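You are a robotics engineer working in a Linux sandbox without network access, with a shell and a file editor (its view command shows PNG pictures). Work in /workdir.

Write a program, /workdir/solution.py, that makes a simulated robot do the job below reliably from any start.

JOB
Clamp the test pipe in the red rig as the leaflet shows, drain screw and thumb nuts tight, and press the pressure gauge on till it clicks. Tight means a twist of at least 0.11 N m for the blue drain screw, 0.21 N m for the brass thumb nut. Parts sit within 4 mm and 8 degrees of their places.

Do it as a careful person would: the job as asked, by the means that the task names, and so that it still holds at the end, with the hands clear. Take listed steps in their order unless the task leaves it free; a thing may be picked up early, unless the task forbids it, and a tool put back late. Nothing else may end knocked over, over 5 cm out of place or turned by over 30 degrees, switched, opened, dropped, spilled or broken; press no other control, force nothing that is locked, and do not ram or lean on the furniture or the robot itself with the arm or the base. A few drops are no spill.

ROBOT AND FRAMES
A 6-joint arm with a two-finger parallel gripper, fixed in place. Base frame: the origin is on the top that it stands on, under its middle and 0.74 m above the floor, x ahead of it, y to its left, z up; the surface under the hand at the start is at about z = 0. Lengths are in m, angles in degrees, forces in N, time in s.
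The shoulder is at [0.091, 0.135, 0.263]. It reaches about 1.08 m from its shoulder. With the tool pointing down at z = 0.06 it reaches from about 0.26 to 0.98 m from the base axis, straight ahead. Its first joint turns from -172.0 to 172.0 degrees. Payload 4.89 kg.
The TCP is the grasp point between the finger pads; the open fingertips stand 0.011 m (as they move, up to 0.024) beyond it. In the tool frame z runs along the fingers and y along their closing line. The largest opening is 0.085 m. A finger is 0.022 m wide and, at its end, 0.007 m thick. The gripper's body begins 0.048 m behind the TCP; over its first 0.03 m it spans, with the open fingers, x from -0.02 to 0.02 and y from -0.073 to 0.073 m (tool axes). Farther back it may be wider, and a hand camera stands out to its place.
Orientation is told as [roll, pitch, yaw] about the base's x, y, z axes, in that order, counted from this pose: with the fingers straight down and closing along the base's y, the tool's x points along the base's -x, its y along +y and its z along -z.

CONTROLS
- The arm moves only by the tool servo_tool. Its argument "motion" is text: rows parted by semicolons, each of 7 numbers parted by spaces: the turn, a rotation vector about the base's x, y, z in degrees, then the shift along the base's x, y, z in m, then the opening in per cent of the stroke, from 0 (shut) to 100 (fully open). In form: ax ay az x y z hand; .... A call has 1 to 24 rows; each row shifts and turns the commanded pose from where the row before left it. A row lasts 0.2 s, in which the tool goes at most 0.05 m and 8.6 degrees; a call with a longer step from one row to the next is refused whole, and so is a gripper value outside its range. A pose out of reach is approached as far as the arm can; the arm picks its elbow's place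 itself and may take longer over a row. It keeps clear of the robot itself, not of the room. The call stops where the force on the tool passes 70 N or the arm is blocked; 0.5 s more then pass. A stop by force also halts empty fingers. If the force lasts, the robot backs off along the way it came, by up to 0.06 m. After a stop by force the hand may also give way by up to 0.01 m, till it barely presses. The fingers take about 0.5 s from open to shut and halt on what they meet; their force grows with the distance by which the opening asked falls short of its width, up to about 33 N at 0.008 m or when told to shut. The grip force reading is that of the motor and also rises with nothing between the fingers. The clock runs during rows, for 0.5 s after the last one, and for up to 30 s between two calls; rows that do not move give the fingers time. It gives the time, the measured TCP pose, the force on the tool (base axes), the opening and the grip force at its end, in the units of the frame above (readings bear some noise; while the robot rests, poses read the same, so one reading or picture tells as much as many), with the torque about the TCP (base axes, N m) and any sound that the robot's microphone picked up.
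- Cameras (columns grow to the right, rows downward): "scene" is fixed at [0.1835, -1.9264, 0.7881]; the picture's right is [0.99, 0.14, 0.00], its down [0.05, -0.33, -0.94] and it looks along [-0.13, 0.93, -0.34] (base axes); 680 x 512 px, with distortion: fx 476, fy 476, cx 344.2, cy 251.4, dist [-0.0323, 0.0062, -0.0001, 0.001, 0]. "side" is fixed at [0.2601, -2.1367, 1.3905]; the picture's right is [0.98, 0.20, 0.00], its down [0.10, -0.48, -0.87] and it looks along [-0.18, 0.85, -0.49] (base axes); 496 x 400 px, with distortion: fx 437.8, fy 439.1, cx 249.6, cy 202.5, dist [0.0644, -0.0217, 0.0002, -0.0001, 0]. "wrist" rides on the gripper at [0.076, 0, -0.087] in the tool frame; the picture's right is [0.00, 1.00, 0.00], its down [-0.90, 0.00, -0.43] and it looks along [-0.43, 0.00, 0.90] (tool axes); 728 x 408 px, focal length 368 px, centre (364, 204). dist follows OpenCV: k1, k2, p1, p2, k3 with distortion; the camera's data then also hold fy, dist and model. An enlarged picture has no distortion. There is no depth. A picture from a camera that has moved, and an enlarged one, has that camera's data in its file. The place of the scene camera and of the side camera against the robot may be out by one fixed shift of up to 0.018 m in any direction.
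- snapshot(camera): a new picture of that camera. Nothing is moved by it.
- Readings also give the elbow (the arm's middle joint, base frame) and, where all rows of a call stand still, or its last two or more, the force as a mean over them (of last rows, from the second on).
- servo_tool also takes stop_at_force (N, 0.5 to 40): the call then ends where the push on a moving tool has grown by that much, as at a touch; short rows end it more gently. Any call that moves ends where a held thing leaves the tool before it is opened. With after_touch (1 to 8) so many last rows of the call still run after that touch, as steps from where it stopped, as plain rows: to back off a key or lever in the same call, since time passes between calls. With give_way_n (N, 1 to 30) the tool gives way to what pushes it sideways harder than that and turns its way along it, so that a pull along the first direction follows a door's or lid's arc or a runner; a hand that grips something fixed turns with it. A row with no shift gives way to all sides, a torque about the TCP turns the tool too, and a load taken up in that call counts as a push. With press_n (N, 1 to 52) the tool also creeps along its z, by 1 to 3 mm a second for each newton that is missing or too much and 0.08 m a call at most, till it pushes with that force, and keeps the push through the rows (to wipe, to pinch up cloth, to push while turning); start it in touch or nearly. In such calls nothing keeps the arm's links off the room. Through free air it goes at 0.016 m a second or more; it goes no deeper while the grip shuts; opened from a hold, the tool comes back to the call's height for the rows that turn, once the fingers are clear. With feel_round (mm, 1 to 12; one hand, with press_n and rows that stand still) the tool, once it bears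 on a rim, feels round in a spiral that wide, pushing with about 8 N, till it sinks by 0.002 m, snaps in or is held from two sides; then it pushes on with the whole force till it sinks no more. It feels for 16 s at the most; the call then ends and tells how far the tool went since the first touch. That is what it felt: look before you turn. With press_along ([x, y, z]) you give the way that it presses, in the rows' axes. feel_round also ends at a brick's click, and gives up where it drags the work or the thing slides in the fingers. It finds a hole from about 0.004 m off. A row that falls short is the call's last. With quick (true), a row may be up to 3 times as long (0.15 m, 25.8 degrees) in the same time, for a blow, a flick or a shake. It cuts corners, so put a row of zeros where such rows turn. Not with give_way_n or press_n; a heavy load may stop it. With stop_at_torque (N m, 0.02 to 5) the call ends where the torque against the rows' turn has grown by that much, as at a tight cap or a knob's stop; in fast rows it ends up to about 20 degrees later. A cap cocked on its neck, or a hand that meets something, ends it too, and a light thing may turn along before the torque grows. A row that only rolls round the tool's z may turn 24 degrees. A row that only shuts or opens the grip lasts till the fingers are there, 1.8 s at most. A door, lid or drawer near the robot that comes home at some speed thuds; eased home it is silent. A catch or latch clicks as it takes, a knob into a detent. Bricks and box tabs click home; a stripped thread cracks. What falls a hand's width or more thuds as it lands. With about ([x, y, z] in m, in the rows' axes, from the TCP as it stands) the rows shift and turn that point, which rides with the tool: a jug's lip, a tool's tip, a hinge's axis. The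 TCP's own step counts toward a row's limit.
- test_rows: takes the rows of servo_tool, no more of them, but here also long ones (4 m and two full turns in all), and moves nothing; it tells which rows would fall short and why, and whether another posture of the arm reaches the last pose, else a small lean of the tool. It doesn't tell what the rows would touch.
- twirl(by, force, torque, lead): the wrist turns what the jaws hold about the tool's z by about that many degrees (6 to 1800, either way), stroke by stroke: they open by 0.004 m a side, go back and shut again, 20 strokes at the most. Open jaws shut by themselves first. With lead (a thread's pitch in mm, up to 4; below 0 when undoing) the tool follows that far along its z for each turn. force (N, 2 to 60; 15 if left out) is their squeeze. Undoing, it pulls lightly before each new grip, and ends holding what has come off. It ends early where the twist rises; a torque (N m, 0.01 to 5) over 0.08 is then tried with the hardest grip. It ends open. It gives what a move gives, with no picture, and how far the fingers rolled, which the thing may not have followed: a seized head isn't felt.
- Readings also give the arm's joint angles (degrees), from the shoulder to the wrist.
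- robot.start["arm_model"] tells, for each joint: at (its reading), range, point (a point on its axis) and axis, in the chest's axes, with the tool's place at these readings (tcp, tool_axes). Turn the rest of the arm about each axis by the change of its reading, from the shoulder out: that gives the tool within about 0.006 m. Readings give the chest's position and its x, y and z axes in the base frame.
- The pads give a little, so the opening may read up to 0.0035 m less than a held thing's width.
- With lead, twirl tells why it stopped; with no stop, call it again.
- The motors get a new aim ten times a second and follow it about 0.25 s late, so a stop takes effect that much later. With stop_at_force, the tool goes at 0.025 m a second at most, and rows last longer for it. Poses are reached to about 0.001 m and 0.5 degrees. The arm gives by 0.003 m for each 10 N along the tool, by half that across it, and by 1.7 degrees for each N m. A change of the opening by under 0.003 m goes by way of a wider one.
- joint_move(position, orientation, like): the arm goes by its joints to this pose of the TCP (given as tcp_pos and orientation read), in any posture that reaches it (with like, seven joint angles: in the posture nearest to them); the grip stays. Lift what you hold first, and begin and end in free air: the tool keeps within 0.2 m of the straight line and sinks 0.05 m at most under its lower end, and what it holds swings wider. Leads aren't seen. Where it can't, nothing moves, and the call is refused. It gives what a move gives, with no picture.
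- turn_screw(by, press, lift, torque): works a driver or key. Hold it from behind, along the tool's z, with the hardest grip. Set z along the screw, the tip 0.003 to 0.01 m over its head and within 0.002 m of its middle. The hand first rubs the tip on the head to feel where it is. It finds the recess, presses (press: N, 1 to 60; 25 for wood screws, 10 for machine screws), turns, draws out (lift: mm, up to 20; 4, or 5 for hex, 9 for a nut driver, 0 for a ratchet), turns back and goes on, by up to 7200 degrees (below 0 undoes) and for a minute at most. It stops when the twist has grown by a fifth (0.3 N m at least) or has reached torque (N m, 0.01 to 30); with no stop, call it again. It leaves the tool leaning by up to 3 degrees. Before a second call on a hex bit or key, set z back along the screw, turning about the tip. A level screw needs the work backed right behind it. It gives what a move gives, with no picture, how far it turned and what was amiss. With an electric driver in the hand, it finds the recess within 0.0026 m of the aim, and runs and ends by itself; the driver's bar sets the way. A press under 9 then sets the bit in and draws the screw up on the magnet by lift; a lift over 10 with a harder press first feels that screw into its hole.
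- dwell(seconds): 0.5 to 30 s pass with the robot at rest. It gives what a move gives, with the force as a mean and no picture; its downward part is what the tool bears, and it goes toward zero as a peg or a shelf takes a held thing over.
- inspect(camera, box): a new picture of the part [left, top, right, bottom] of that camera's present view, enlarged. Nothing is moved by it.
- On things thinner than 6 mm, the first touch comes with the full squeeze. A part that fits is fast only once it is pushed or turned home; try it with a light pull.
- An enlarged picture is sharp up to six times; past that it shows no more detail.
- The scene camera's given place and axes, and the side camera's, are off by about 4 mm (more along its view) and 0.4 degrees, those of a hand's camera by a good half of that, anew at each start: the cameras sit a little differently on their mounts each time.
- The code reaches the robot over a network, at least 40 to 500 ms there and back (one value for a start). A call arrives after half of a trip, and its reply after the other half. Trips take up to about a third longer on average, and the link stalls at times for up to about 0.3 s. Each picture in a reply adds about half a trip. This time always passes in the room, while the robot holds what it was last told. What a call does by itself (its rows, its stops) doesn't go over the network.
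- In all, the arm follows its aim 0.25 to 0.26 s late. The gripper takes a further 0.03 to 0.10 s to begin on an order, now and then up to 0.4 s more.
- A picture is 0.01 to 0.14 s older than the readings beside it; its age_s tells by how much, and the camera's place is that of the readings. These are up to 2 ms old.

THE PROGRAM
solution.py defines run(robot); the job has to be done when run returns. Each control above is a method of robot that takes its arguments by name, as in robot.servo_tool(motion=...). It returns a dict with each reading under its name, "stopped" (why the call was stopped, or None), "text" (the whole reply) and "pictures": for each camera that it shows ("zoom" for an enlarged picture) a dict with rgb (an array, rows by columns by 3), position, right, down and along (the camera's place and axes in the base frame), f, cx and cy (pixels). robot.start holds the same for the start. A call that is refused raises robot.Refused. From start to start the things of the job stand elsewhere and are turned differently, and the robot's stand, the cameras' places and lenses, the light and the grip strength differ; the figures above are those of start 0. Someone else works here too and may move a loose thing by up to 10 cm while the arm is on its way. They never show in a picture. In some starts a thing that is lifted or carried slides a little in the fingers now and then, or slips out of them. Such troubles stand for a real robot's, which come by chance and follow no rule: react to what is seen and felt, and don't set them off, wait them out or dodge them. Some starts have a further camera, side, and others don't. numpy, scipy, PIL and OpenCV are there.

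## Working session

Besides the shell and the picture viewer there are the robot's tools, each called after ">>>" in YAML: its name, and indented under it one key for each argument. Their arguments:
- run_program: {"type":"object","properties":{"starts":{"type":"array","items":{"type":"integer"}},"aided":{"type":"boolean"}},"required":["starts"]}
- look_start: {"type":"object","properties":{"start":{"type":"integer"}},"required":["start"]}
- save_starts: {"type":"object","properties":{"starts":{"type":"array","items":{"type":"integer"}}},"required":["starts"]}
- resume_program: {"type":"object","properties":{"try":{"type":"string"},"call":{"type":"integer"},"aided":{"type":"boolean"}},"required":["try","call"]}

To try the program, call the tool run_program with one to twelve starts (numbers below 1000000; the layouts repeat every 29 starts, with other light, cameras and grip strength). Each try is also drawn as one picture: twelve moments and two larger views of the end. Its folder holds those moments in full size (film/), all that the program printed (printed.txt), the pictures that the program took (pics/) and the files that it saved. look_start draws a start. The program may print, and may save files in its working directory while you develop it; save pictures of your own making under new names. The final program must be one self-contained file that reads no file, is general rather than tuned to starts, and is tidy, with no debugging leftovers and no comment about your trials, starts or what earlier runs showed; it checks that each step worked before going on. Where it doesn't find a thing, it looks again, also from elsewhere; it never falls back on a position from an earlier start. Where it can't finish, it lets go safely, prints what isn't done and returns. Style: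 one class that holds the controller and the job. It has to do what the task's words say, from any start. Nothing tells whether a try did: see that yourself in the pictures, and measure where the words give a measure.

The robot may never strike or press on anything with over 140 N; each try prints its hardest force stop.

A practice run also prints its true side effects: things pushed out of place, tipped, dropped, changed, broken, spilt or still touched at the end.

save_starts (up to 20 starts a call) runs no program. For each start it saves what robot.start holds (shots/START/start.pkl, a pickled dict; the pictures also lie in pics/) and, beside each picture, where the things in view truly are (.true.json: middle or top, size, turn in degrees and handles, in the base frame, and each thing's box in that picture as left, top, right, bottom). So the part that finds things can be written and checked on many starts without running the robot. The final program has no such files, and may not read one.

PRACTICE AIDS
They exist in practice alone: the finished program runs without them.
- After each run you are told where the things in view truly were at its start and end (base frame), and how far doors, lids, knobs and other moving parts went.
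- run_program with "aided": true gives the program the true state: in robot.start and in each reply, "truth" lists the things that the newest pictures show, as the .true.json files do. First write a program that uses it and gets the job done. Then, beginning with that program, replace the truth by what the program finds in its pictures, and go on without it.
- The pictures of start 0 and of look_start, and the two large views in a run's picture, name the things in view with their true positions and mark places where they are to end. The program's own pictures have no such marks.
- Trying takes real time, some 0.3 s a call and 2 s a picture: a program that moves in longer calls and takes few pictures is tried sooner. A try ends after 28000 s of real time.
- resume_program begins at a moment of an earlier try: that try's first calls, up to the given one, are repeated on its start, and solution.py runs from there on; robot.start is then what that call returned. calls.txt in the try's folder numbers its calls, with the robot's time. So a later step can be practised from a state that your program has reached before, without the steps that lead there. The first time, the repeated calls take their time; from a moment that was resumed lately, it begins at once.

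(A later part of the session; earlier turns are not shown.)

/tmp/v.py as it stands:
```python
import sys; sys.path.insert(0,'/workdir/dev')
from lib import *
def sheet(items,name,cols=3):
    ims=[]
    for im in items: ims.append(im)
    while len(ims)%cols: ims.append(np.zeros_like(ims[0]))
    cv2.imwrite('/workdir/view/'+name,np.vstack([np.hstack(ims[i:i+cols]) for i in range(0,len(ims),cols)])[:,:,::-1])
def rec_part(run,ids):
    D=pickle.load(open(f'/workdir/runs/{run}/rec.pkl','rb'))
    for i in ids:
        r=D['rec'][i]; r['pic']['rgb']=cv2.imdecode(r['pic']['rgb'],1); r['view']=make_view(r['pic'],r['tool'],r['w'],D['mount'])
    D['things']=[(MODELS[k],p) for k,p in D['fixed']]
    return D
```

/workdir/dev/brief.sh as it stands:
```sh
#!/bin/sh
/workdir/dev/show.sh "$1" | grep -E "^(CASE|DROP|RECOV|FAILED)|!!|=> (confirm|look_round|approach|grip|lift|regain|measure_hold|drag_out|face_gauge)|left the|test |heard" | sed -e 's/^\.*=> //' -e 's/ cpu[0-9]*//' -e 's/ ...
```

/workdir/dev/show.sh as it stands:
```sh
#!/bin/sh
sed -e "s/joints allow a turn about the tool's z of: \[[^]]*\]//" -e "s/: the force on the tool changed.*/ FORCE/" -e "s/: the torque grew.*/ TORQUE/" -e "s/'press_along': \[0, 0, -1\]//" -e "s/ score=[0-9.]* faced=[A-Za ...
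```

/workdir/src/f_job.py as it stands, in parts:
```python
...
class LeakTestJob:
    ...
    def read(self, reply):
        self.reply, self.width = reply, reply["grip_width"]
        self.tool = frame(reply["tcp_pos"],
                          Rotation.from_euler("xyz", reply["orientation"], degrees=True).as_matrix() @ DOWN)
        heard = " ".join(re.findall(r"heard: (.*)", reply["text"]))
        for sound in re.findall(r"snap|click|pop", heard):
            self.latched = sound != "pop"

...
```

>>> run_program:
  starts: [14,9,17,22,1,25]
  aided: true

```text
start 14: the program ran to its end; ended at 1905 s after 1107 calls; force stops 0; side effects: none; picture: runs/030_start14/film.png
truly, at the start (base frame, m): black seal middle [0.349, -0.596, 0.01], turned -65.0 degrees; test pipe middle [0.309, -0.236, 0.04], turned 4.0 degrees; orange plug middle [0.198, -0.279, 0.026], turned 104.0 degrees; clamp bar middle [0.487, -0.372, 0.016], turned -61.0 degrees; black washer middle [0.49, -0.438, 0.004], turned -141.0 degrees; black washer middle [0.556, -0.53, 0.004], turned 135.0 degrees; blue drain screw middle [0.329, -0.091, 0.017], turned -52.0 degrees; brass thumb nut middle [0.637, -0.485, 0.008], turned 163.0 degrees; brass thumb nut middle [0.589, -0.346, 0.008], turned 180.0 degrees; pressure gauge middle [0.499, -0.257, 0.039], turned -63.0 degrees
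truly, at the end (base frame, m): black seal middle [0.361, -0.375, 0.026], turned 134.0 degrees; test pipe middle [0.361, -0.376, 0.064], turned 18.0 degrees; orange plug middle [0.361, -0.376, 0.118], turned 122.0 degrees; clamp bar middle [0.36, -0.375, 0.117], turned -46.0 degrees; black washer middle [0.401, -0.416, 0.128], turned -162.0 degrees; black washer middle [0.319, -0.334, 0.127], turned 100.0 degrees; blue drain screw middle [0.311, -0.424, 0.036], turned -127.0 degrees; brass thumb nut middle [0.32, -0.334, 0.139], turned 9.0 degrees; brass thumb nut middle [0.402, -0.416, 0.139], turned 35.0 degrees; pressure gauge middle [0.539, -0.258, 0.022], turned -35.0 degrees; leaflet middle [0.529, -0.075, 0.133], turned -43.0 degrees
ain, as no gauge is to be found within reach.
Trying again, as no gauge is to be found within reach.
Traceback (most recent call last):
  File "solution.py", line 1645, in run
    try: (LeakTestJob.run if MODE == "job" else globals()[MODE + "_test"])(job)
         ~~~~~~~~~~~~~~~~~~~~~~~~~~~~~~~~~~~~~~~~~~~~~~~~~~~~~~~~~~~~~~~~~^^^^^
  File "solution.py", line 1691, in seat_test
    self.run()
    ~~~~~~~~^^
  File "solution.py", line 1563, in run
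    self.insist(self.fit_part, step)
    ~~~~~~~~~~~^^^^^^^^^^^^^^^^^^^^^
  File "solution.py", line 1540, in insist
    return action(*arguments)
  File "solution.py", line 1617, in hooked
    try: out = plain(self, *a, **k)
               ~~~~~^^^^^^^^^^^^^^^
  File "solution.py", line 1401, in fit_part
    self.fetch(step.kind, [frame(place, self.rig[:3, :3] @ turn(Z, yaw)) for yaw in step.yaws],
    ~~~~~~~~~~^^^^^^^^^^^^^^^^^^^^^^^^^^^^^^^^^^^^^^^^^^^^^^^^^^^^^^^^^^^^^^^^^^^^^^^^^^^^^^^^^
  File "solution.py", line 1617, in hooked
    try: out = plain(self, *a, **k)
               ~~~~~^^^^^^^^^^^^^^^
  File "solution.py", line 1296, in fetch
    part = self.find(kind)
  File "solution.py", line 1102, in find
    self.look_round(kind, spot)
    ~~~~~~~~~~~~~~~^^^^^^^^^^^^
  File "solution.py", line 1617, in hooked
    try: out = plain(self, *a, **k)
               ~~~~~^^^^^^^^^^^^^^^
  File "solution.py", line 1090, in look_round
    views = [*views, *self.look_over([spot], 0.33, -12), *self.look_over([spot], 0.33, 20)]
                      ~~~~~~~~~~~~~~^^^^^^^^^^^^^^^^^^^
  File "solution.py", line 1011, in look_over
    views.append(self.look_at(spot * (1, 1, 0), ways, distance))
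                 ~~~~~~~~~~~~^^^^^^^^^^^^^^^^^^^^^^^^^^^^^^^^^^
  File "solution.py", line 1000, in look_at
    view = self.look()
  File "solution.py", line 1638, in _looked
    view = _look(self, *a, **k); P = self.robot.pic; import sys
  File "solution.py", line 984, in look
    picture = self.robot.snapshot(camera="wrist")["pictures"]["wrist"]
              ~~~~~~~~~~~~~~~~~~~^^^^^^^^^^^^^^^^
  File "solution.py", line 1598, in call
    if s.job and (s.job.reply["t"] > 1900 or s.n > 1500): raise SystemError("dev limit")
                                                          ^^^^^^^^^^^^^^^^^^^^^^^^^^^^^^
SystemError: dev limit

calls 1108 pictures 220 t 1904.8 cpu 314 MB 425

start 9: the program ran to its end; ended at 475 s after 238 calls; force stops 0; side effects: none; picture: runs/030_start9/film.png
truly, at the start (base frame, m): black seal middle [0.405, -0.154, 0.01], turned -23.0 degrees; test pipe middle [0.303, -0.27, 0.04], turned 140.0 degrees; orange plug middle [0.439, -0.302, 0.026], turned 141.0 degrees; clamp bar middle [0.65, -0.438, 0.006], turned 142.0 degrees; black washer middle [0.498, -0.346, 0.004], turned -66.0 degrees; black washer middle [0.662, -0.359, 0.004], turned 159.0 degrees; blue drain screw middle [0.392, 0.062, 0.017], turned -5.0 degrees; brass thumb nut middle [0.79, -0.251, 0.008], turned 9.0 degrees; brass thumb nut middle [0.864, -0.377, 0.008], turned 31.0 degrees; pressure gauge middle [0.612, -0.496, 0.039], turned -15.0 degrees; leaflet middle [0.726, 0.034, 0.133], turned -52.0 degrees
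truly, at the end (base frame, m): black seal middle [0.573, -0.234, 0.026], turned -143.0 degrees; test pipe middle [0.333, 0.215, 0.024], turned 109.0 degrees; orange plug middle [0.439, -0.302, 0.026], turned 141.0 degrees; clamp bar middle [0.65, -0.438, 0.006], turned 142.0 degrees; black washer middle [0.498, -0.346, 0.004], turned -66.0 degrees; black washer middle [0.662, -0.359, 0.004], turned 159.0 degrees; blue drain screw middle [0.523, -0.283, 0.036], turned 175.0 degrees; brass thumb nut middle [0.79, -0.251, 0.008], turned 9.0 degrees; brass thumb nut middle [0.864, -0.377, 0.008], turned 31.0 degrees; pressure gauge middle [0.612, -0.496, 0.039], turned -15.0 degrees; leaflet middle [0.726, 0.034, 0.133], turned -52.0 degrees
Trying again, as the screw has left the fingers.
screw: tight at 0.41 N m
Trying again, as the pipe has left the fingers.
Trying again, as the pipe doesn't slide in.
Trying again, as something lies where the pipe was to stand.
Trying again, as something lies where the pipe was to stand.
Stopped, as the pipe has left the fingers. Not done: pipe, plug, bar, washer, nut, gauge.
calls 238 pictures 30 t 475.3 cpu 40 MB 359

start 17: the program ran to its end; ended at 1764 s after 1012 calls; force stops 0; side effects: none; picture: runs/030_start17/film.png
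truly, at the start (base frame, m): black seal middle [0.497, -0.565, 0.01], turned -17.0 degrees; test pipe middle [0.342, -0.706, 0.04], turned -157.0 degrees; orange plug middle [0.222, -0.645, 0.026], turned -157.0 degrees; clamp bar middle [0.155, -0.375, 0.012], turned 106.0 degrees; black washer middle [0.435, -0.205, 0.004], turned -159.0 degrees; black washer middle [0.302, -0.617, 0.004], turned -63.0 degrees; blue drain screw middle [0.259, -0.822, 0.017], turned -155.0 degrees; brass thumb nut middle [0.185, -0.12, 0.008], turned 31.0 degrees; brass thumb nut middle [0.459, -0.39, 0.008], turned 133.0 degrees; pressure gauge middle [0.275, -0.278, 0.039], turned -85.0 degrees; leaflet middle [-0.002, -0.505, 0.133], turned 92.0 degrees
truly, at the end (base frame, m): black seal middle [0.31, -0.479, 0.026], turned -7.0 degrees; test pipe middle [0.31, -0.479, 0.064], turned -164.0 degrees; orange plug middle [0.31, -0.479, 0.118], turned -146.0 degrees; clamp bar middle [0.311, -0.479, 0.118], turned 90.0 degrees; black washer middle [0.31, -0.537, 0.128], turned -180.0 degrees; black washer middle [0.31, -0.422, 0.128], turned -154.0 degrees; blue drain screw middle [0.38, -0.48, 0.036], turned -137.0 degrees; brass thumb nut middle [0.31, -0.538, 0.142], turned 50.0 degrees; brass thumb nut middle [0.32, -0.458, 0.132], turned 152.0 degrees; pressure gauge middle [0.275, -0.278, 0.039], turned -85.0 degrees; leaflet middle [-0.002, -0.505, 0.133], turned 92.0 degrees
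screw: tight at 0.17 N m
Trying again, as the pipe has left the fingers.
Trying again, as the pipe has left the fingers.
Trying again, as the washer has left the fingers.
Trying again, as the nut has left the fingers.
Trying again, as the nut has left the fingers.
Trying again, as no nut is to be found within reach.
Trying again, as no nut is to be found within reach.
Trying again, as no nut is to be found within reach.
Stopped, as no nut is to be found within reach. Not done: nut, gauge.
calls 1012 pictures 260 t 1764.1 cpu 287 MB 411

start 22: the program ran to its end; ended at 1634 s after 890 calls; force stops 0; side effects: none; picture: runs/030_start22/film.png
truly, at the start (base frame, m): black seal middle [0.263, -0.453, 0.01], turned -44.0 degrees; test pipe middle [0.382, -0.367, 0.04], turned -116.0 degrees; orange plug middle [0.397, -0.169, 0.026], turned 117.0 degrees; clamp bar middle [0.714, -0.432, 0.006], turned 49.0 degrees; black washer middle [0.844, -0.214, 0.004], turned -25.0 degrees; black washer middle [0.596, -0.124, 0.004], turned 105.0 degrees; blue drain screw middle [0.416, -0.501, 0.017], turned -172.0 degrees; brass thumb nut middle [0.597, -0.473, 0.008], turned 126.0 degrees; brass thumb nut middle [0.898, -0.193, 0.008], turned -179.0 degrees; pressure gauge middle [0.744, -0.293, 0.039], turned 134.0 degrees; leaflet middle [0.52, 0.009, 0.133], turned 0.0 degrees
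truly, at the end (base frame, m): black seal middle [0.52, -0.31, 0.026], turned -175.0 degrees; test pipe middle [0.52, -0.31, 0.064], turned -67.0 degrees; orange plug middle [0.52, -0.311, 0.118], turned 96.0 degrees; clamp bar middle [0.519, -0.31, 0.118], turned 180.0 degrees; black washer middle [0.462, -0.311, 0.128], turned -125.0 degrees; black washer middle [-0.557, -0.606, 0.011], turned -166.0 degrees; blue drain screw middle [0.52, -0.38, 0.036], turned -162.0 degrees; brass thumb nut middle [0.597, -0.474, 0.008], turned 125.0 degrees; brass thumb nut middle [0.898, -0.193, 0.008], turned -179.0 degrees; pressure gauge middle [0.744, -0.293, 0.039], turned 134.0 degrees; leaflet middle [0.52, 0.009, 0.133], turned 0.0 degrees
Trying again, as the screw has left the fingers.
Trying again, as the screw is not between the fingers.
screw: tight at 0.21 N m
Trying again, as the seal has left the fingers.
Trying again, as the pipe has left the fingers.
Trying again, as the washer has left the fingers.
Trying again, as no washer is to be found within reach.
Trying again, as no washer is to be found within reach.
Trying again, as no washer is to be found within reach.
Trying again, as no washer is to be found within reach.
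Stopped, as no washer is to be found within reach. Not done: washer, nut, gauge.
calls 890 pictures 217 t 1633.5 cpu 262 MB 384

start 1: the program ran to its end; ended at 1408 s after 825 calls; force stops 0; side effects: none; picture: runs/030_start1/film.png
truly, at the start (base frame, m): black seal middle [0.505, -0.531, 0.01], turned 86.0 degrees; test pipe middle [0.203, -0.365, 0.04], turned 78.0 degrees; orange plug middle [0.114, -0.306, 0.026], turned 93.0 degrees; clamp bar middle [0.551, -0.414, 0.012], turned 152.0 degrees; black washer middle [0.627, -0.576, 0.004], turned -73.0 degrees; black washer middle [0.443, -0.264, 0.004], turned -41.0 degrees; blue drain screw middle [0.296, -0.371, 0.017], turned 80.0 degrees; brass thumb nut middle [0.268, -0.575, 0.008], turned -20.0 degrees; brass thumb nut middle [0.286, -0.728, 0.008], turned -127.0 degrees; pressure gauge middle [0.411, -0.371, 0.043], turned -120.0 degrees; leaflet middle [0.595, -0.218, 0.133], turned -44.0 degrees
truly, at the end (base frame, m): black seal middle [0.361, -0.445, 0.026], turned -101.0 degrees; test pipe middle [0.361, -0.446, 0.064], turned 21.0 degrees; orange plug middle [0.36, -0.446, 0.118], turned 105.0 degrees; clamp bar middle [0.361, -0.445, 0.118], turned 135.0 degrees; black washer middle [0.32, -0.404, 0.128], turned -119.0 degrees; black washer middle [0.401, -0.486, 0.128], turned 143.0 degrees; blue drain screw middle [0.311, -0.495, 0.036], turned 4.0 degrees; brass thumb nut middle [0.32, -0.404, 0.146], turned 159.0 degrees; brass thumb nut middle [0.562, -0.49, 0.008], turned 165.0 degrees; pressure gauge middle [0.411, -0.371, 0.043], turned -120.0 degrees; leaflet middle [0.595, -0.218, 0.133], turned -44.0 degrees
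Trying again, as the screw has left the fingers.
screw: tight at 0.17 N m
Trying again, as the seal has left the fingers.
Trying again, as the pipe has left the fingers.
Trying again, as the bar has left the fingers.
Trying again, as the bar doesn't slide in.
Trying again, as the washer has left the fingers.
Trying again, as the washer has left the fingers.
Trying again, as the nut has left the fingers.
Trying again, as the nut doesn't enter its thread.
Trying again, as the nut doesn't enter its thread.
Trying again, as the nut doesn't enter its thread.
Stopped, as the nut doesn't enter its thread. Not done: nut, gauge.
calls 825 pictures 133 t 1408.2 cpu 168 MB 403

start 25: the program ran to its end; ended at 850 s after 494 calls; force stops 0; side effects: none; picture: runs/030_start25/film.png
truly, at the start (base frame, m): black seal middle [0.621, -0.182, 0.01], turned 177.0 degrees; test pipe middle [0.328, -0.098, 0.04], turned 155.0 degrees; orange plug middle [0.421, 0.044, 0.026], turned -125.0 degrees; clamp bar middle [0.764, 0.045, 0.006], turned -49.0 degrees; black washer middle [0.514, -0.253, 0.004], turned 86.0 degrees; blue drain screw middle [0.329, -0.28, 0.017], turned -173.0 degrees; brass thumb nut middle [0.81, -0.136, 0.008], turned -26.0 degrees; brass thumb nut middle [0.587, -0.268, 0.008], turned 35.0 degrees; pressure gauge middle [1.009, 0.037, 0.039], turned 120.0 degrees; leaflet middle [0.627, 0.255, 0.133], turned 0.0 degrees
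truly, at the end (base frame, m): black seal middle [0.57, -0.06, 0.026], turned 41.0 degrees; test pipe middle [0.571, -0.061, 0.064], turned 179.0 degrees; orange plug middle [0.57, -0.06, 0.118], turned -136.0 degrees; clamp bar middle [0.569, -0.06, 0.118], turned 0.0 degrees; blue drain screw middle [0.57, -0.13, 0.036], turned -2.0 degrees; brass thumb nut middle [0.46, -0.248, 0.008], turned -155.0 degrees; brass thumb nut middle [0.512, -0.06, 0.147], turned 33.0 degrees; pressure gauge middle [1.009, 0.037, 0.039], turned 120.0 degrees
screw: tight at 0.26 N m
Trying again, as the seal has left the fingers.
Trying again, as the pipe has left the fingers.
Trying again, as the pipe has left the fingers.
Trying again, as the plug has left the fingers.
Trying again, as the plug has left the fingers.
Trying again, as the bar has left the fingers.
Trying again, as the washer has left the fingers.
Trying again, as the nut has left the fingers.
Trying again, as the nut doesn't enter its thread.
Trying again, as the nut doesn't enter its thread.
Trying again, as the nut doesn't enter its thread.
Stopped, as the nut doesn't enter its thread. Not done: nut, gauge.
calls 494 pictures 74 t 850.3 cpu 82 MB 357
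```

```bash
cd /workdir && grep -n "fit_part" runs/030_start25/log.txt | tail -12 | cut -c1-150; dev/show.sh runs/030_start25/log.txt | grep -A70 "DROP nut" | cut -c1-210 | head -90
```

```text
554:.!! fit_part RuntimeError('the washer has left the fingers')
555:fit_part {kind=washer}
587:fit_part {kind=nut}
618:.!! fit_part RuntimeError('the nut has left the fingers')
619:fit_part {kind=nut}
691:.!! fit_part RuntimeError("the nut doesn't enter its thread")
692:fit_part {kind=nut}
744:.!! fit_part RuntimeError("the nut doesn't enter its thread")
745:fit_part {kind=nut}
797:.!! fit_part RuntimeError("the nut doesn't enter its thread")
798:fit_part {kind=nut}
850:.!! fit_part RuntimeError("the nut doesn't enter its thread")
DROP nut
 #356 t539 servo1 (511.3 -59.6 186.6) u159.0 o [0.3 0.5 140.2] j -164.6 F [-0.3 0.0 -0.1] T [0.0 -0.01 -0.01] w28.9 g41
 #357 t541 servo3 (512.6 -59.1 216.1) u188.5 o [0.3 0.5 140.2] j -164.5 F [0.0 -0.4 -0.6] T [0.01 0.02 -0.01] w42.4 g0
 #358 t542 servo4 (512.6 -59.1 216.6) u189.0 o [0.3 0.5 140.2] j -164.5 F [0.06 0.02 0.34] T [-0.01 -0.04 -0.01] w0.3 g31
..!! feed RuntimeError(the nut has left the fingers)
.!! fit_part RuntimeError(the nut has left the fingers)
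fit_part {nut}
.regain {nut}
 #359 t543 servo1 (512.5 -59.1 216.6) o [0.3 0.5 140.2] j -164.5 F [0.39 -0.24 0.07] T [-0.05 0.0 0.01] w43.3 g0
 #360 t544 servo1 (511.3 -58.4 226.7) o [0.3 0.5 140.2] j -164.5 F [0.1 -0.6 0.2] T [0.0 0.02 -0.01] w43.3 g0
 #361 t546 servo1 (511.3 -58.4 226.5) o [0.3 0.5 140.2] j -164.5 F [-0.13 0.15 -0.02] T [0.01 -0.02 -0.03] w85.1 g0
..sight nut [3] 2.500
 #362 look 58 sight
..=> sight (511.8 -60.3 138.9)y-180 t0.2 TRUE [((810.0 -136.0 0.0) -26.0 0) ((512.0 -60.0 139.0) -144.0 0)] cpu63
 #364 t547 servo5 (510.7 -59.5 236.3) o [0.3 0.5 140.2] j -164.6 F [-0.14 -0.16 0.04] T [0.02 -0.01 0.0] w85.1 g0
..grip {nut (511.8 -60.3 138.9)y-180 t0.2} {(0.9 -1.1 27.6)y140 t179.6 width=0.030 cost=0.001}
 #365 t548 servo1 (510.7 -59.5 236.2) o [0.3 0.5 140.2] j -164.6 F [-0.2 -0.4 -0.4] T [-0.01 -0.06 0.0] w44.1 g0
 #366 t552 servo14 {stop_at_force: 5} (510.8 -59.2 166.1) o [0.3 0.5 140.2] j -164.6 F [0.2 0.7 -1.0] T [0.04 0.02 -0.02] w44.1 g0
 #367 t553 servo1 (511.0 -59.1 166.2) o [0.2 0.5 140.2] j -164.6 F [0.07 -0.06 0.27] T [0.0 0.0 -0.02] w29.0 g40
..=> grip True cpu63
..lift 0.023
 #368 t554 servo5 {stop_at_force: 15} (511.0 -59.1 166.2) u138.9 o [0.2 0.5 140.2] j -164.6 F [-0.5 -0.6 0.0] T [0.0 0.04 -0.04] w29.0 g40 stopped in row 3 FORCE
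...let_go
 #369 t555 servo1 (511.6 -58.1 166.2) o [0.2 0.5 140.2] j -164.5 F [0.21 0.17 -0.38] T [0.0 0.03 0.01] w43.0 g0
 #370 t556 servo2 (512.1 -57.0 237.1) o [0.2 0.6 140.2] j -164.3 F [0.6 -0.1 -0.3] T [0.0 0.03 -0.01] w43.0 g0
 #371 t557 servo1 (512.1 -57.0 236.8) o [0.2 0.5 140.2] j -164.3 F [0.07 -0.2 0.0] T [-0.02 0.01 -0.01] w85.3 g0
..=> lift False cpu63
.=> regain False cpu63
.fetch nut [36] -165
..approach {nut (511.8 -60.3 138.9)y-180 t0.2} [36] -165 [0]
..=> approach {(0.0 0.0 27.7)y140 t180.0 width=0.030 cost=0.301} direct cpu64
..confirm {nut (511.8 -60.3 138.9)y-180 t0.2}
 #373 look 59 confirm
...look_round nut (511.8 -60.3 138.9) [1]
 #375 t564 servo24 (573.3 -78.0 238.1) o [8.4 31.7 -4.1] j -15.9 F [-0.1 0.7 0.0] T [-0.02 -0.02 -0.02] w85.3 g0
 #376 t566 servo5 (584.3 -80.1 208.3) o [-4.6 37.0 -27.8] j 4.1 F [0.8 0.4 0.6] T [0.02 -0.01 0.01] w85.3 g0
 #377 look 60 look_at
 #379 t569 servo10 (459.0 -71.8 214.8) o [11.1 8.6 -38.5] j 1.7 F [-0.39 0.19 0.18] T [-0.02 0.01 0.01] w85.3 g0
 #380 look 61 look_at
...=> look_round None {nut (810.2 -137.2 0.0)y-0 t0.0}[0] TRUE [((810.0 -136.0 0.0) -26.0 0) ((512.0 -60.0 139.0) -144.0 0)] cpu71
..=> confirm False {nut (511.8 -60.3 138.9)y-180 t0.2} TRUE [((810.0 -136.0 0.0) -26.0 0) ((512.0 -60.0 139.0) -144.0 0)] cpu71
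..approach {nut (810.2 -137.2 0.0)y-0 t0.0} [36] -165 [0]
 #382 t579 servo15 (809.8 -137.0 123.8) o [0.0 0.0 -19.9] j -0.6 F [0.5 -0.1 0.5] T [-0.02 0.01 0.01] w85.3 g0
..=> approach {(0.0 0.0 27.7)y160 t180.0 width=0.030 cost=0.005} direct cpu72
..confirm {nut (810.2 -137.2 0.0)y-0 t0.0}
 #383 look 62 confirm
..=> confirm True {nut (810.5 -136.8 0.0)y1 t0.0} TRUE [((810.0 -136.0 0.0) -26.0 0) ((512.0 -60.0 139.0) -144.0 0)] cpu72
..approach {nut (810.5 -136.8 0.0)y1 t0.0} [36] -165 [0]
..=> approach {(0.0 0.0 27.7)y160 t180.0 width=0.030 cost=0.002} direct cpu73
..grip {nut (810.5 -136.8 0.0)y1 t0.0} {(0.0 0.0 27.7)y160 t180.0 width=0.030 cost=0.002}
 #385 t582 servo1 (811.3 -137.0 124.0) o [0.0 0.0 -19.1] j -1.4 F [0.6 0.2 0.4] T [0.01 -0.01 0.03] w43.8 g0
 #386 t586 servo20 {stop_at_force: 5} (810.2 -135.7 27.7) o [0.0 0.0 -19.0] j -1.3 F [-0.1 0.0 0.1] T [-0.01 0.01 -0.02] w43.8 g0
 #387 t588 servo1 (810.0 -135.7 27.6) o [0.0 0.0 -19.0] j -1.3 F [-0.05 -0.09 0.22] T [-0.01 0.0 0.0] w29.5 g41
..=> grip True cpu73
..lift
 #388 t589 servo3 {stop_at_force: 15} (810.5 -136.3 39.7) u12.1 o [0.0 0.0 -19.1] j -1.4 F [-0.1 -0.3 -0.4] T [-0.01 0.03 0.01] w29.5 g40
..=> lift True cpu73
.feed {nut}
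 #390 t594 servo24 (599.9 -82.0 198.6) u171.0 o [-0.1 0.1 94.2] j -117.0 F [-0.6 0.2 -0.2] T [0.02 -0.01 0.0] w29.5 g40
 #391 t597 servo9 (510.9 -60.9 199.8) u172.2 o [0.1 -0.2 140.0] j -164.8 F [-0.39 0.11 -0.69] T [0.02 0.01 -0.01] w29.5 g40
..measure_hold
 #392 look 63 measure_hold
..=> measure_hold None in tool (-0.6 0.2 27.7) tilt 0.3 was (-0.8 0.0 27.6) base (510.2 -60.6 172.1)y160 t0.5 TRUE [((511.0 -61.0 173.0) 133.0 2) ((512.0 -60.0 139.0) -144.0 0)] cpu73
 #393 t599 servo13 {stop_at_force: 8} (512.5 -60.4 182.5) u154.8 o [0.0 0.3 140.0] j -164.6 F [1.2 -0.5 0.0] T [-0.05 -0.02 0.02] w29.5 g40 stopped in row 9 FORCE
 #394 t602 servo12 {press_n: 6 give_way_n: 2 } (512.6 -60.4 182.4) u154.7 o [-0.1 0.3 140.0] j -164.7 F [-1.72 0.44 5.25] T [0.02 -0.01 -0.03] w29.5 g41
 #395 t619 servo12 {press_n: 8 feel_round: 3 } (513.4 -63.1 181.0) u153.3 o [-0.2 0.3 141.5] j -166.5 F [-0.37 0.07 7.22] T [0.0 -0.02 -0.04] w28.8 g37 the tool went since the first touch: [0.0008 -0.0026 -0.00
.=> feed False cpu73
.start_thread {nut}
 #396 t624 servo23 {press_n: 4 } (508.6 -59.6 180.6) u152.9 o [0.1 0.3 -20.9] j -3.9 F [-0.6 -0.5 3.4] T [-0.03 0.02 0.02] w28.8 g38
..is_fast
 #397 t625 servo1 (508.5 -59.6 180.6) u152.9 o [0.1 0.3 -20.8] j -4.0 F [0.6 0.1 0.4] T [-0.05 -0.04 -0.01] w28.8 g38
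```

```bash
cd /workdir && dev/show.sh runs/030_start9/log.txt | grep -A90 "DROP pipe" | cut -c1-200 | grep -v "servo1 \|look " | head -64
```

```text
DROP pipe
 #203 t395 servo3 (574.7 -233.0 149.1) u79.5 o [-0.1 -0.1 -34.7] j -3.3 F [0.6 0.2 -0.2] T [0.01 0.0 0.01] w60.6 g0
 #204 t397 servo4 (574.9 -233.3 149.5) u79.9 o [-0.2 -0.1 -34.7] j -3.3 F [0.05 -0.07 0.11] T [-0.03 0.02 0.01] w0.1 g28
..!! feed RuntimeError(the pipe has left the fingers)
.!! fit_part RuntimeError(the pipe has left the fingers)
fit_part {pipe}
.regain {pipe}
..sight pipe [3] 2.500
..=> sight (573.0 -235.0 24.5)y-4 t0.1 TRUE [((573.0 -234.0 24.0) 144.0 0)] cpu39
 #210 t404 servo5 (573.3 -235.3 164.1) o [-0.4 0.3 -33.7] j -4.5 F [-0.2 -0.19 -0.13] T [-0.02 -0.02 -0.02] w85.1 g0
..grip {pipe (573.0 -235.0 24.5)y-4 t0.1} {(0.8 -0.1 69.6)y150 t179.9 width=0.049 cost=0.000}
 #212 t409 servo15 {stop_at_force: 5} (574.2 -235.1 92.6) o [-0.4 0.3 -33.7] j -4.4 F [0.1 -0.2 0.1] T [0.03 0.0 0.01] w62.2 g0
..=> grip True cpu39
..lift 0.023
 #215 t415 servo5 {stop_at_force: 15} (574.2 -234.8 118.0) u46.9 o [-0.1 0.3 -33.7] j -4.5 F [0.5 0.2 -2.9] T [-0.01 -0.01 0.04] w48.1 g34
..=> lift True cpu39
.=> regain True cpu39
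.feed {pipe}
 #217 t417 servo7 (575.8 -235.2 129.2) u58.1 o [-0.1 0.2 -34.5] j -3.6 F [0.0 0.5 -3.1] T [0.0 -0.01 0.03] w48.1 g35
..measure_hold
..=> measure_hold None in tool (1.5 -0.2 71.1) tilt 0.0 was (1.5 -0.2 71.1) base (574.2 -234.5 58.1)y-4 t0.2 TRUE [((574.0 -234.0 36.0) 141.0 0)] cpu39
 #219 t420 servo14 {stop_at_force: 8} (575.8 -235.4 117.7) u46.6 o [0.0 0.0 -34.6] j -3.7 F [-0.2 0.5 -1.5] T [0.03 0.0 0.0] w48.1 g35 stopped in row 7 FORCE
 #220 t423 servo12 {press_n: 6 give_way_n: 2 } (576.0 -235.0 117.5) u46.4 o [-0.3 -0.2 -34.6] j -3.5 F [-0.87 0.87 3.25] T [-0.14 0.05 -0.01] w48.1 g35
 #221 t440 servo12 {press_n: 8 feel_round: 3 } (577.4 -237.0 116.3) u45.2 o [0.5 0.0 -32.7] j -5.8 F [-0.7 0.48 5.24] T [0.21 -0.11 0.01] w47.6 g33 the tool went since the first touch: [0.0015 -0.0014
.=> feed False cpu39
.back_off {pipe} doesnt slide in
 #222 t442 servo4 {give_way_n: 1} (577.5 -237.0 116.2) u45.1 o [0.3 -0.1 -33.3] j -5.0 F [-0.59 3.41 6.25] T [0.18 -0.04 0.05] w47.6 g34
 #223 t443 servo2 (577.6 -238.2 126.3) u55.2 o [0.0 -0.1 -33.3] j -5.0 F [0.2 1.2 -2.8] T [0.04 0.0 -0.02] w47.6 g33
..!! back_off RuntimeError("the pipe doesnt slide in")
.!! fit_part RuntimeError("the pipe doesnt slide in")
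fit_part {pipe}
.set_aside
 #225 t449 servo24 (459.6 -450.9 217.6) u146.5 o [-0.4 0.0 -149.8] j 88.5 F [-0.9 0.2 -2.8] T [0.0 0.0 0.02] w47.6 g33
 #226 t450 servo2 (458.4 -451.8 163.3) u92.2 o [-0.4 0.0 -149.8] j 88.4 F [0.0 1.1 -2.0] T [-0.01 0.02 0.0] w47.6 g33
..measure_hold
..=> measure_hold None in tool (1.5 -0.2 71.1) tilt 0.0 was (1.5 -0.2 71.1) base (459.3 -450.4 92.2)y-120 t0.3 TRUE [((462.0 -449.0 72.0) 21.0 2)] cpu39
 #228 t455 servo17 {stop_at_force: 5} (459.3 -451.4 91.9) u20.8 o [-0.5 0.0 -150.3] j 89.0 F [0.0 0.6 -2.3] T [-0.03 0.01 -0.01] w47.6 g33 stopped in row 17 FORCE
 #229 t456 servo2 (459.7 -449.3 162.7) u91.6 o [-0.5 0.0 -150.3] j 89.1 F [0.0 -0.3 -2.3] T [0.0 -0.02 -0.01] w47.6 g33
..!! set_aside RuntimeError(something lies where the pipe was to stand)
.!! fit_part RuntimeError(something lies where the pipe was to stand)
fit_part {pipe}
.set_aside
 #231 t459 servo8 (318.8 -390.9 164.5) u93.4 o [0.1 -0.2 -159.6] j 86.5 F [-0.72 0.61 -2.82] T [-0.01 0.01 0.01] w47.6 g33
..measure_hold
..=> measure_hold None in tool (1.5 -0.2 71.1) tilt 0.0 was (1.5 -0.2 71.1) base (319.9 -390.4 93.4)y-130 t0.3 TRUE [((322.0 -390.0 73.0) 11.0 1)] cpu40
 #233 t464 servo17 {stop_at_force: 5} (320.0 -391.0 91.3) u20.2 o [0.2 0.1 -159.9] j 86.9 F [-0.4 0.8 -2.0] T [0.01 0.03 0.0] w47.6 g33 stopped in row 17 FORCE
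 #234 t466 servo2 (319.0 -391.3 162.7) u91.6 o [0.1 0.1 -159.9] j 86.8 F [-0.5 -0.8 -3.4] T [0.0 -0.01 -0.02] w47.6 g33
..!! set_aside RuntimeError(something lies where the pipe was to stand)
.!! fit_part RuntimeError(something lies where the pipe was to stand)
fit_part {pipe}
.set_aside
 #236 t473 servo24 (438.1 227.7 219.6) u148.5 o [-0.2 0.0 -80.1] j 93.5 F [-0.3 -0.3 1.0] T [0.01 -0.01 0.01] w0.0 g25 heard: thud stopped in row 24: the held thing left the tool; the commanded pose i
..!! set_aside RuntimeError(the pipe has left the fingers)
.!! fit_part RuntimeError(the pipe has left the fingers)
 #238 t475 servo3 (436.7 228.2 329.2) o [-0.1 0.0 -80.1] j 93.6 F [0.5 0.2 -0.1] T [0.0 0.01 -0.01] w14.0 g0
```

```bash
cd /workdir && dev/brief.sh runs/030_start14/log.txt 170 | grep -A24 "DROP gauge"; grep -A40 "DROP gauge" runs/030_start14/log.txt | grep "look " | head; echo ====; dev/brief.sh runs/030_start17/log.txt 170 | grep -A14 "DROP nut" | tail -15;  grep -A40 "DROP nut" runs/030_start17/log.txt | grep "look " | tail -7
```

```text
====
DROP nut
..!! feed RuntimeError(the nut has left the fingers)
.!! fit_part RuntimeError(the nut has left the fingers)
regain False
look_round None {nut (319 -458 139)y180 t180.0}[180 4] TRUE [((310 -538 134) 50 0) ((320 -458 132) 152 180)]
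hold width=0.030 cost=21.032} aside
look_round None {nut (319 -458 139)y180 t180.0}[180 8] TRUE [((310 -538 134) 50 0) ((320 -458 132) 152 180)]
confirm False {nut (319 -458 139)y180 t180.0} TRUE [((310 -538 134) 50 0) ((320 -458 132) 152 180)]
hold width=0.030 cost=21.031} aside
look_round None TRUE [((310 -538 134) 50 0) ((320 -458 132) 152 180)]
confirm False {nut (319 -458 139)y180 t180.0} TRUE [((310 -538 134) 50 0) ((320 -458 132) 152 180)]
look_round None TRUE [((310 -538 134) 50 0) ((320 -458 132) 152 180)]
look_round None TRUE [((310 -538 134) 50 0) ((320 -458 132) 152 180)]
look_round None TRUE [((310 -538 134) 50 0) ((320 -458 132) 152 180)]
look_round None TRUE [((310 -538 134) 50 0) ((320 -458 132) 152 180)]
    #460 look 86 look_at
    #463 look 87 look_at
    #466 look 88 look_at
    #469 look 89 look_at
    #474 look 90 look_at
    #477 look 91 look_at
    #480 look 92 look_at
```

```bash
cd /workdir && dev/brief.sh runs/030_start14/log.txt 170 | grep -n "gauge" | head -14; grep -n -A60 "fit_part {kind=gauge" runs/030_start14/log.txt | grep -E "look |heard" | cut -c1-120 | head -14; grep -A75 "DROP nut" runs/030_start17/log.txt | grep "look " | tail -12 | tr '\n' ' '
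```

```text
170:face_gauge None {gauge (498 -256 0)y116 t0.0}
172:look_round None {gauge (514 -220 10)y59 t90.0}[90] TRUE [((547 -242 21) -103 72)]
173:confirm False {gauge (498 -256 0)y116 t0.0} TRUE [((547 -242 21) -103 72)]
177:look_round None {gauge (510 -230 10)y71 t90.0}[90] TRUE [((547 -241 21) -103 72)]
197:..!! fetch RuntimeError(no gauge is to be found within reach)
198:.!! fit_part RuntimeError(no gauge is to be found within reach)
216:..!! fetch RuntimeError(no gauge is to be found within reach)
217:.!! fit_part RuntimeError(no gauge is to be found within reach)
235:..!! fetch RuntimeError(no gauge is to be found within reach)
236:.!! fit_part RuntimeError(no gauge is to be found within reach)
254:..!! fetch RuntimeError(no gauge is to be found within reach)
255:.!! fit_part RuntimeError(no gauge is to be found within reach)
1060-    #662 look 81 look_at
1062-    #665 look 82 look_at
1068-    #668 look 83 confirm
1072-    #672 look 84 look_at
1074-    #675 look 85 look_at
1087-    #684 look 86 look_at
1089-    #687 look 87 look_at
1094-    #690 look 88 look_at
1096-    #693 look 89 look_at
1109-    #703 look 90 look_at
1111-    #706 look 91 look_at
1203-    #790 look 118 look_at
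1205-    #793 look 119 look_at
1209-    #796 look 120 look_at
    #477 look 91 look_at     #480 look 92 look_at     #485 look 93 look_at     #488 look 94 look_at     #491 look 95 look_at     #494 look 96 look_at     #497 look 97 look_at     #500 look 98 look_at     #503 look 99 look_at     #506 look 100 look_at     #509 look 101 look_at     #512 look 102 look_at 
```

```bash
cd /workdir && export OMP_NUM_THREADS=1 OPENBLAS_NUM_THREADS=1 && dev/brief.sh runs/030_start14/log.txt 150 | sed -n 164,184p; sed -n 1040,1068p runs/030_start14/log.txt | cut -c1-230 | grep -v "^ *#.*test"; cat > /tmp/c.py <<'E'
exec(open('/tmp/v.py').read())
D=rec_part('030_start14',[81,82,83,84,85,86]); E=rec_part('030_start17',[86,87,88])
ims=[D['rec'][i]['pic']['rgb'] for i in (81,82,83,84,85,86)]+[E['rec'][i]['pic']['rgb'] for i in (86,87,88)]
sheet([cv2.resize(i,None,fx=0.8,fy=0.8) for i in ims],'s.png')
E
python3 /tmp/c.py
```

```text
confirm True {nut (402 -415 138)y-3 t0.9} TRUE [((320 -334 134) -124 0) ((402 -416 139) 76 0)]
hold width=0.030 cost=0.301} direct
grip True
lift True
measure_hold None in tool (-2 -0 28) tilt -0 was (-1 0 28) base (402 -412 172)y75 t0 TRUE [((320 -334 134) -124 0) ((402 -414 173) 154 1)]
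regain False
face_gauge None {gauge (498 -256 0)y116 t0.0}
hold width=0.024 cost=0.223} aside
look_round None {gauge (514 -220 10)y59 t90.0}[90] TRUE [((547 -242 21) -103 72)]
confirm False {gauge (498 -256 0)y116 t0.0} TRUE [((547 -242 21) -103 72)]
approach None NONE
look_round None TRUE [((547 -241 21) -103 72)]
drag_out True
look_round None {gauge (510 -230 10)y71 t90.0}[90] TRUE [((547 -241 21) -103 72)]
approach None NONE
look_round None TRUE [((539 -258 22) -35 79)]
drag_out True
look_round None TRUE [((539 -258 22) -35 79)]
look_round None TRUE [((539 -258 22) -35 79)]
look_round None TRUE [((539 -258 22) -35 79)]
 #728 test would fall short: row 9 (row 9: the arm would meet the robots body; short by 0.016 m and 7 degrees; no clear posture reaches the last pose 
    #652 t1111 servo2  (319.7 -331.9 159.7)  o [-0.3, -0.2, 81.8] j -152.5 F [3.6, 0.7, -2.4] T [0.01, -0.04, 0.35] w29.2 g28
    #653 t1112 dwell {'seconds': 0.5} (319.7 -331.9 159.7)  o [-0.3, -0.2, 81.5] j -152.2 F [3.95, 0.09, -2.64] T [-0.06, -0.08, 0.17] w29.2 g29
.=> twist 0.260  cpu87
.let_go
    #654 t1114 servo1  (319.7 -331.9 159.7)  o [-0.3, -0.2, 81.5] j -152.2 F [0.11, -0.02, -0.09] T [0.01, -0.01, 0.02] w43.6 g0
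    #655 t1115 servo2  (320.1 -331.2 228.0)  o [-0.1, 0.0, 81.2] j -151.6 F [-0.5, 0.8, 0.4] T [-0.01, 0.01, 0.02] w43.6 g0
    #656 t1116 servo1  (319.9 -331.4 227.7)  o [-0.1, 0.0, 81.2] j -151.7 F [-0.04, 0.28, 0.19] T [0.01, 0.02, 0.02] w85.3 g0
.sight nut [1]
    #657 look 79 sight
.=> sight (319.9 -333.4 131.5)y0 t0.1  TRUE [('(320.0 -334.0 131.0)', 9.0, 0), ('(402.0 -416.0 131.0)', 35.0, 0)] cpu87
.sight nut [1]
    #658 look 80 sight
.=> sight (401.6 -415.0 131.7)y0 t0.0  TRUE [('(320.0 -334.0 131.0)', 9.0, 0), ('(402.0 -416.0 131.0)', 35.0, 0)] cpu87
fit_part {kind=gauge}
.regain {kind=gauge}
.=> regain False  cpu87
.fetch gauge [1] 0
..face_gauge {kind=gauge pose=(498.7 -256.5 0.0)y116 t0.0 score=0.569 faced=False}
    #660 t1122 servo24  (532.2 -313.7 227.9)  o [-14.9, 37.3, -55.9] j 9.5 F [0.0, 0.9, 0.1] T [0.01, 0.03, 0.02] w85.3 g0
    #661 t1125 servo11  (605.0 -283.6 154.6)  o [-48.6, 19.8, -105.8] j 60.7 F [-0.1, -0.7, 0.3] T [-0.01, 0.0, 0.01] w85.3 g0
    #662 look 81 look_at
    #664 t1131 servo23  (428.7 -308.6 175.6)  o [20.4, -14.9, -0.4] j -72.1 F [-0.24, 0.03, 0.02] T [-0.01, 0.02, -0.03] w85.3 g0
    #665 look 82 look_at
..=> face_gauge None {kind=gauge pose=(498.7 -256.5 0.0)y116 t0.0 score=0.569 faced=False} cpu88
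..approach {kind=gauge pose=(498.7 -256.5 0.0)y116 t0.0 score=0.569 faced=False} [1] 0 [0]
    #667 t1137 servo22  (497.9 -256.1 135.6)  o [-0.1, 0.1, 115.8] j -161.5 F [-0.8, 1.3, 0.6] T [-0.02, -0.03, -0.01] w85.3 g0
..=> approach {pose=(0.0 0.0 63.6)y180 t180.0 width=0.024 cost=0.223} aside cpu88
..confirm {kind=gauge pose=(498.7 -256.5 0.0)y116 t0.0 score=0.569 faced=False}
    #668 look 83 confirm
```

View /workdir/view/s.png

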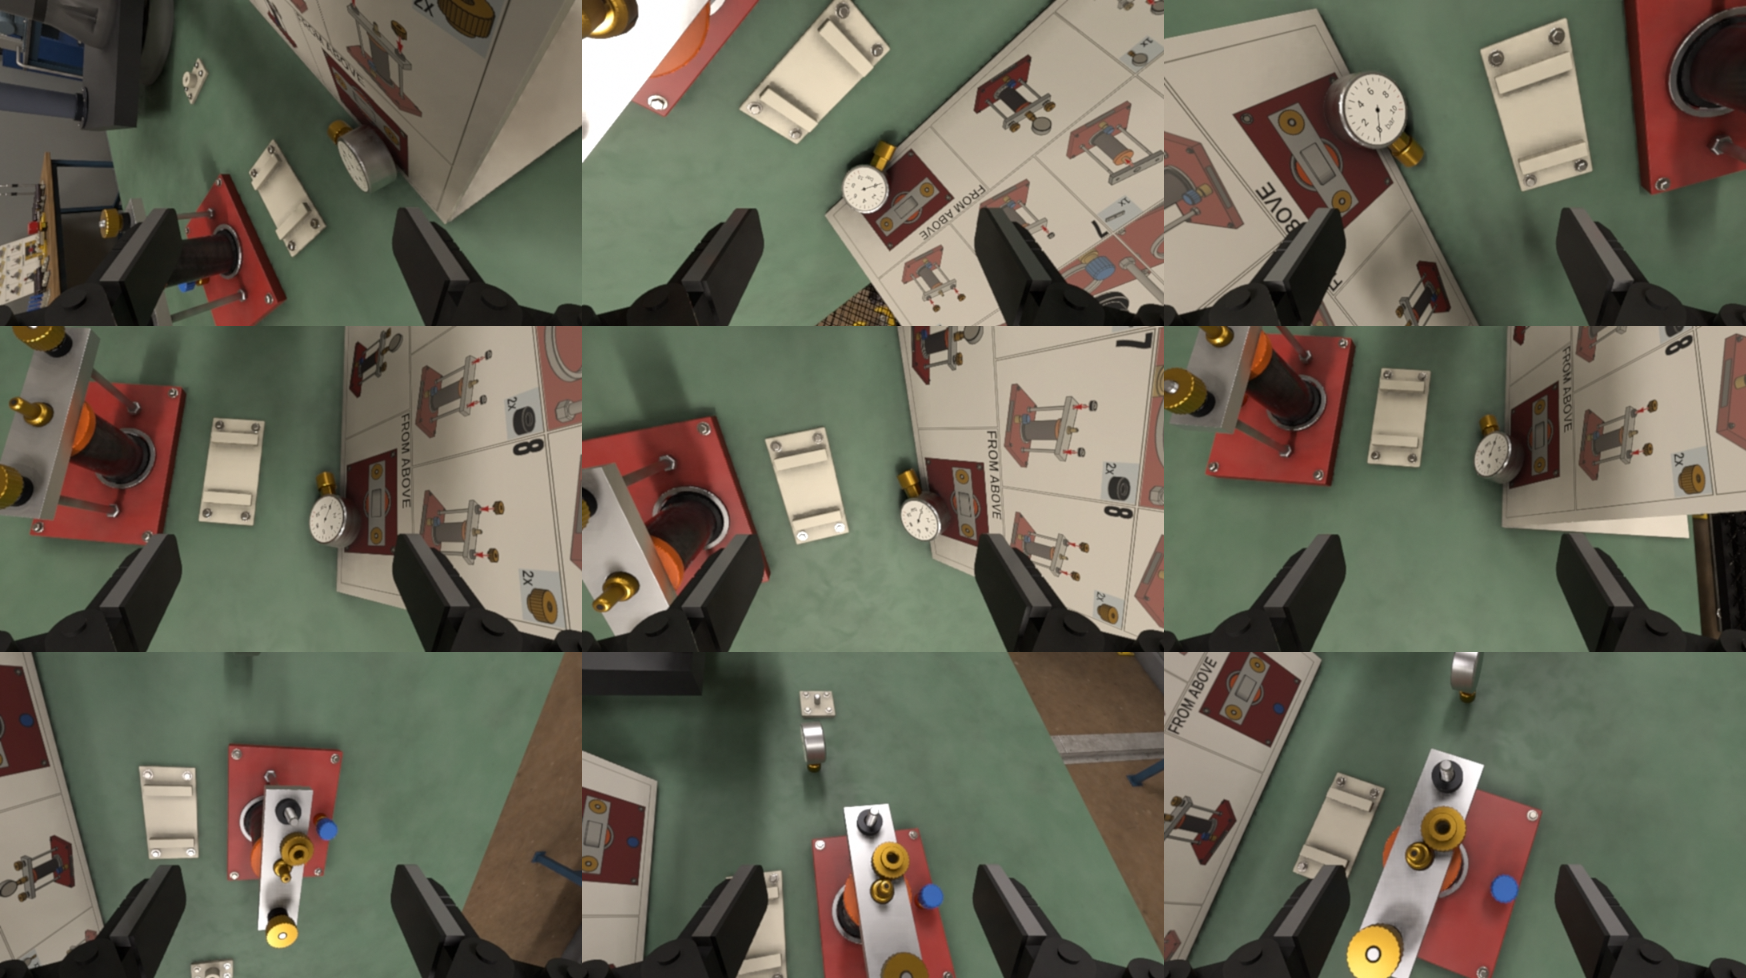

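```bash
cd /workdir && export OMP_NUM_THREADS=1 OPENBLAS_NUM_THREADS=1 && cat > /tmp/c.py <<'E'
exec(open('/tmp/v.py').read())
D=rec_part('030_start14',[]); last=None
for i,r in enumerate(D['rec'][:84]):
    for t in r['truth'] or []:
        if 'gauge' in t['name']:
            s=(t['centre'],t['tilt'])
            if s!=last: print(i,r['call'],r['tag'],s, 'prev seen', prev if last else None)
            last=s; prev=(i,r['call'])
E
python3 /tmp/c.py; dev/brief.sh runs/030_start14/log.txt 150 | grep -nE "DROP|!! feed|heard|drag|look_round" | head -40
```

```text
0 3 locate_rig ([0.499, -0.257, 0.039], 0) prev seen None
39 287 sight ([0.548, -0.244, 0.021], 72) prev seen (38, 280)
46 314 measure_hold ([0.547, -0.242, 0.021], 72) prev seen (45, 305)
8:DROP screw
9:..!! feed RuntimeError(the screw has left the fingers)
15:look_round None {screw (311 -424 24)y-0 t2.0}[2] TRUE [((312 -424 26) 118 0)]
30:DROP seal
31:..!! feed RuntimeError(the seal has left the fingers)
51:DROP plug
52:..!! feed RuntimeError(the plug has left the fingers)
85:DROP bar
86:..!! feed RuntimeError(the bar has left the fingers)
89:look_round None {bar (486 -258 1)y132 t0.8}[1] TRUE [((487 -259 0) -48 0)]
109:DROP washer
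110:..!! feed RuntimeError(the washer has left the fingers)
123:DROP washer
124:..!! feed RuntimeError(the washer has left the fingers)
127:look_round None TRUE [((385 -392 128) -145 180) ((320 -334 124) 107 0)]
128:look_round None {washer (384 -390 124)y1 t0.0}[0] TRUE [((385 -392 128) -145 180) ((320 -334 124) 107 0)]
149:DROP nut
150:..!! feed RuntimeError(the nut has left the fingers)
156:look_round None {nut (402 -414 138)y-2 t0.9}[1] TRUE [((320 -334 134) -124 0) ((402 -416 139) 76 0)]
172:look_round None {gauge (514 -220 10)y59 t90.0}[90] TRUE [((547 -242 21) -103 72)]
175:look_round None TRUE [((547 -241 21) -103 72)]
176:drag_out True
177:look_round None {gauge (510 -230 10)y71 t90.0}[90] TRUE [((547 -241 21) -103 72)]
179:look_round None TRUE [((539 -258 22) -35 79)]
180:drag_out True
181:look_round None TRUE [((539 -258 22) -35 79)]
182:look_round None TRUE [((539 -258 22) -35 79)]
183:look_round None TRUE [((539 -258 22) -35 79)]
187:look_round None TRUE [((539 -258 22) -35 79)]
188:look_round None TRUE [((539 -258 22) -35 79)]
189:look_round None TRUE [((539 -258 22) -35 79)]
190:look_round None TRUE [((539 -258 22) -35 79)]
191:look_round None TRUE [((539 -258 22) -35 79)]
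192:look_round None TRUE [((539 -258 22) -35 79)]
193:look_round None TRUE [((539 -258 22) -35 79)]
194:look_round None TRUE [((539 -258 22) -35 79)]
195:look_round None TRUE [((539 -258 22) -35 79)]
196:look_round None TRUE [((539 -258 22) -35 79)]
200:look_round None TRUE [((539 -258 22) -35 79)]
201:look_round None TRUE [((539 -258 22) -35 79)]
```

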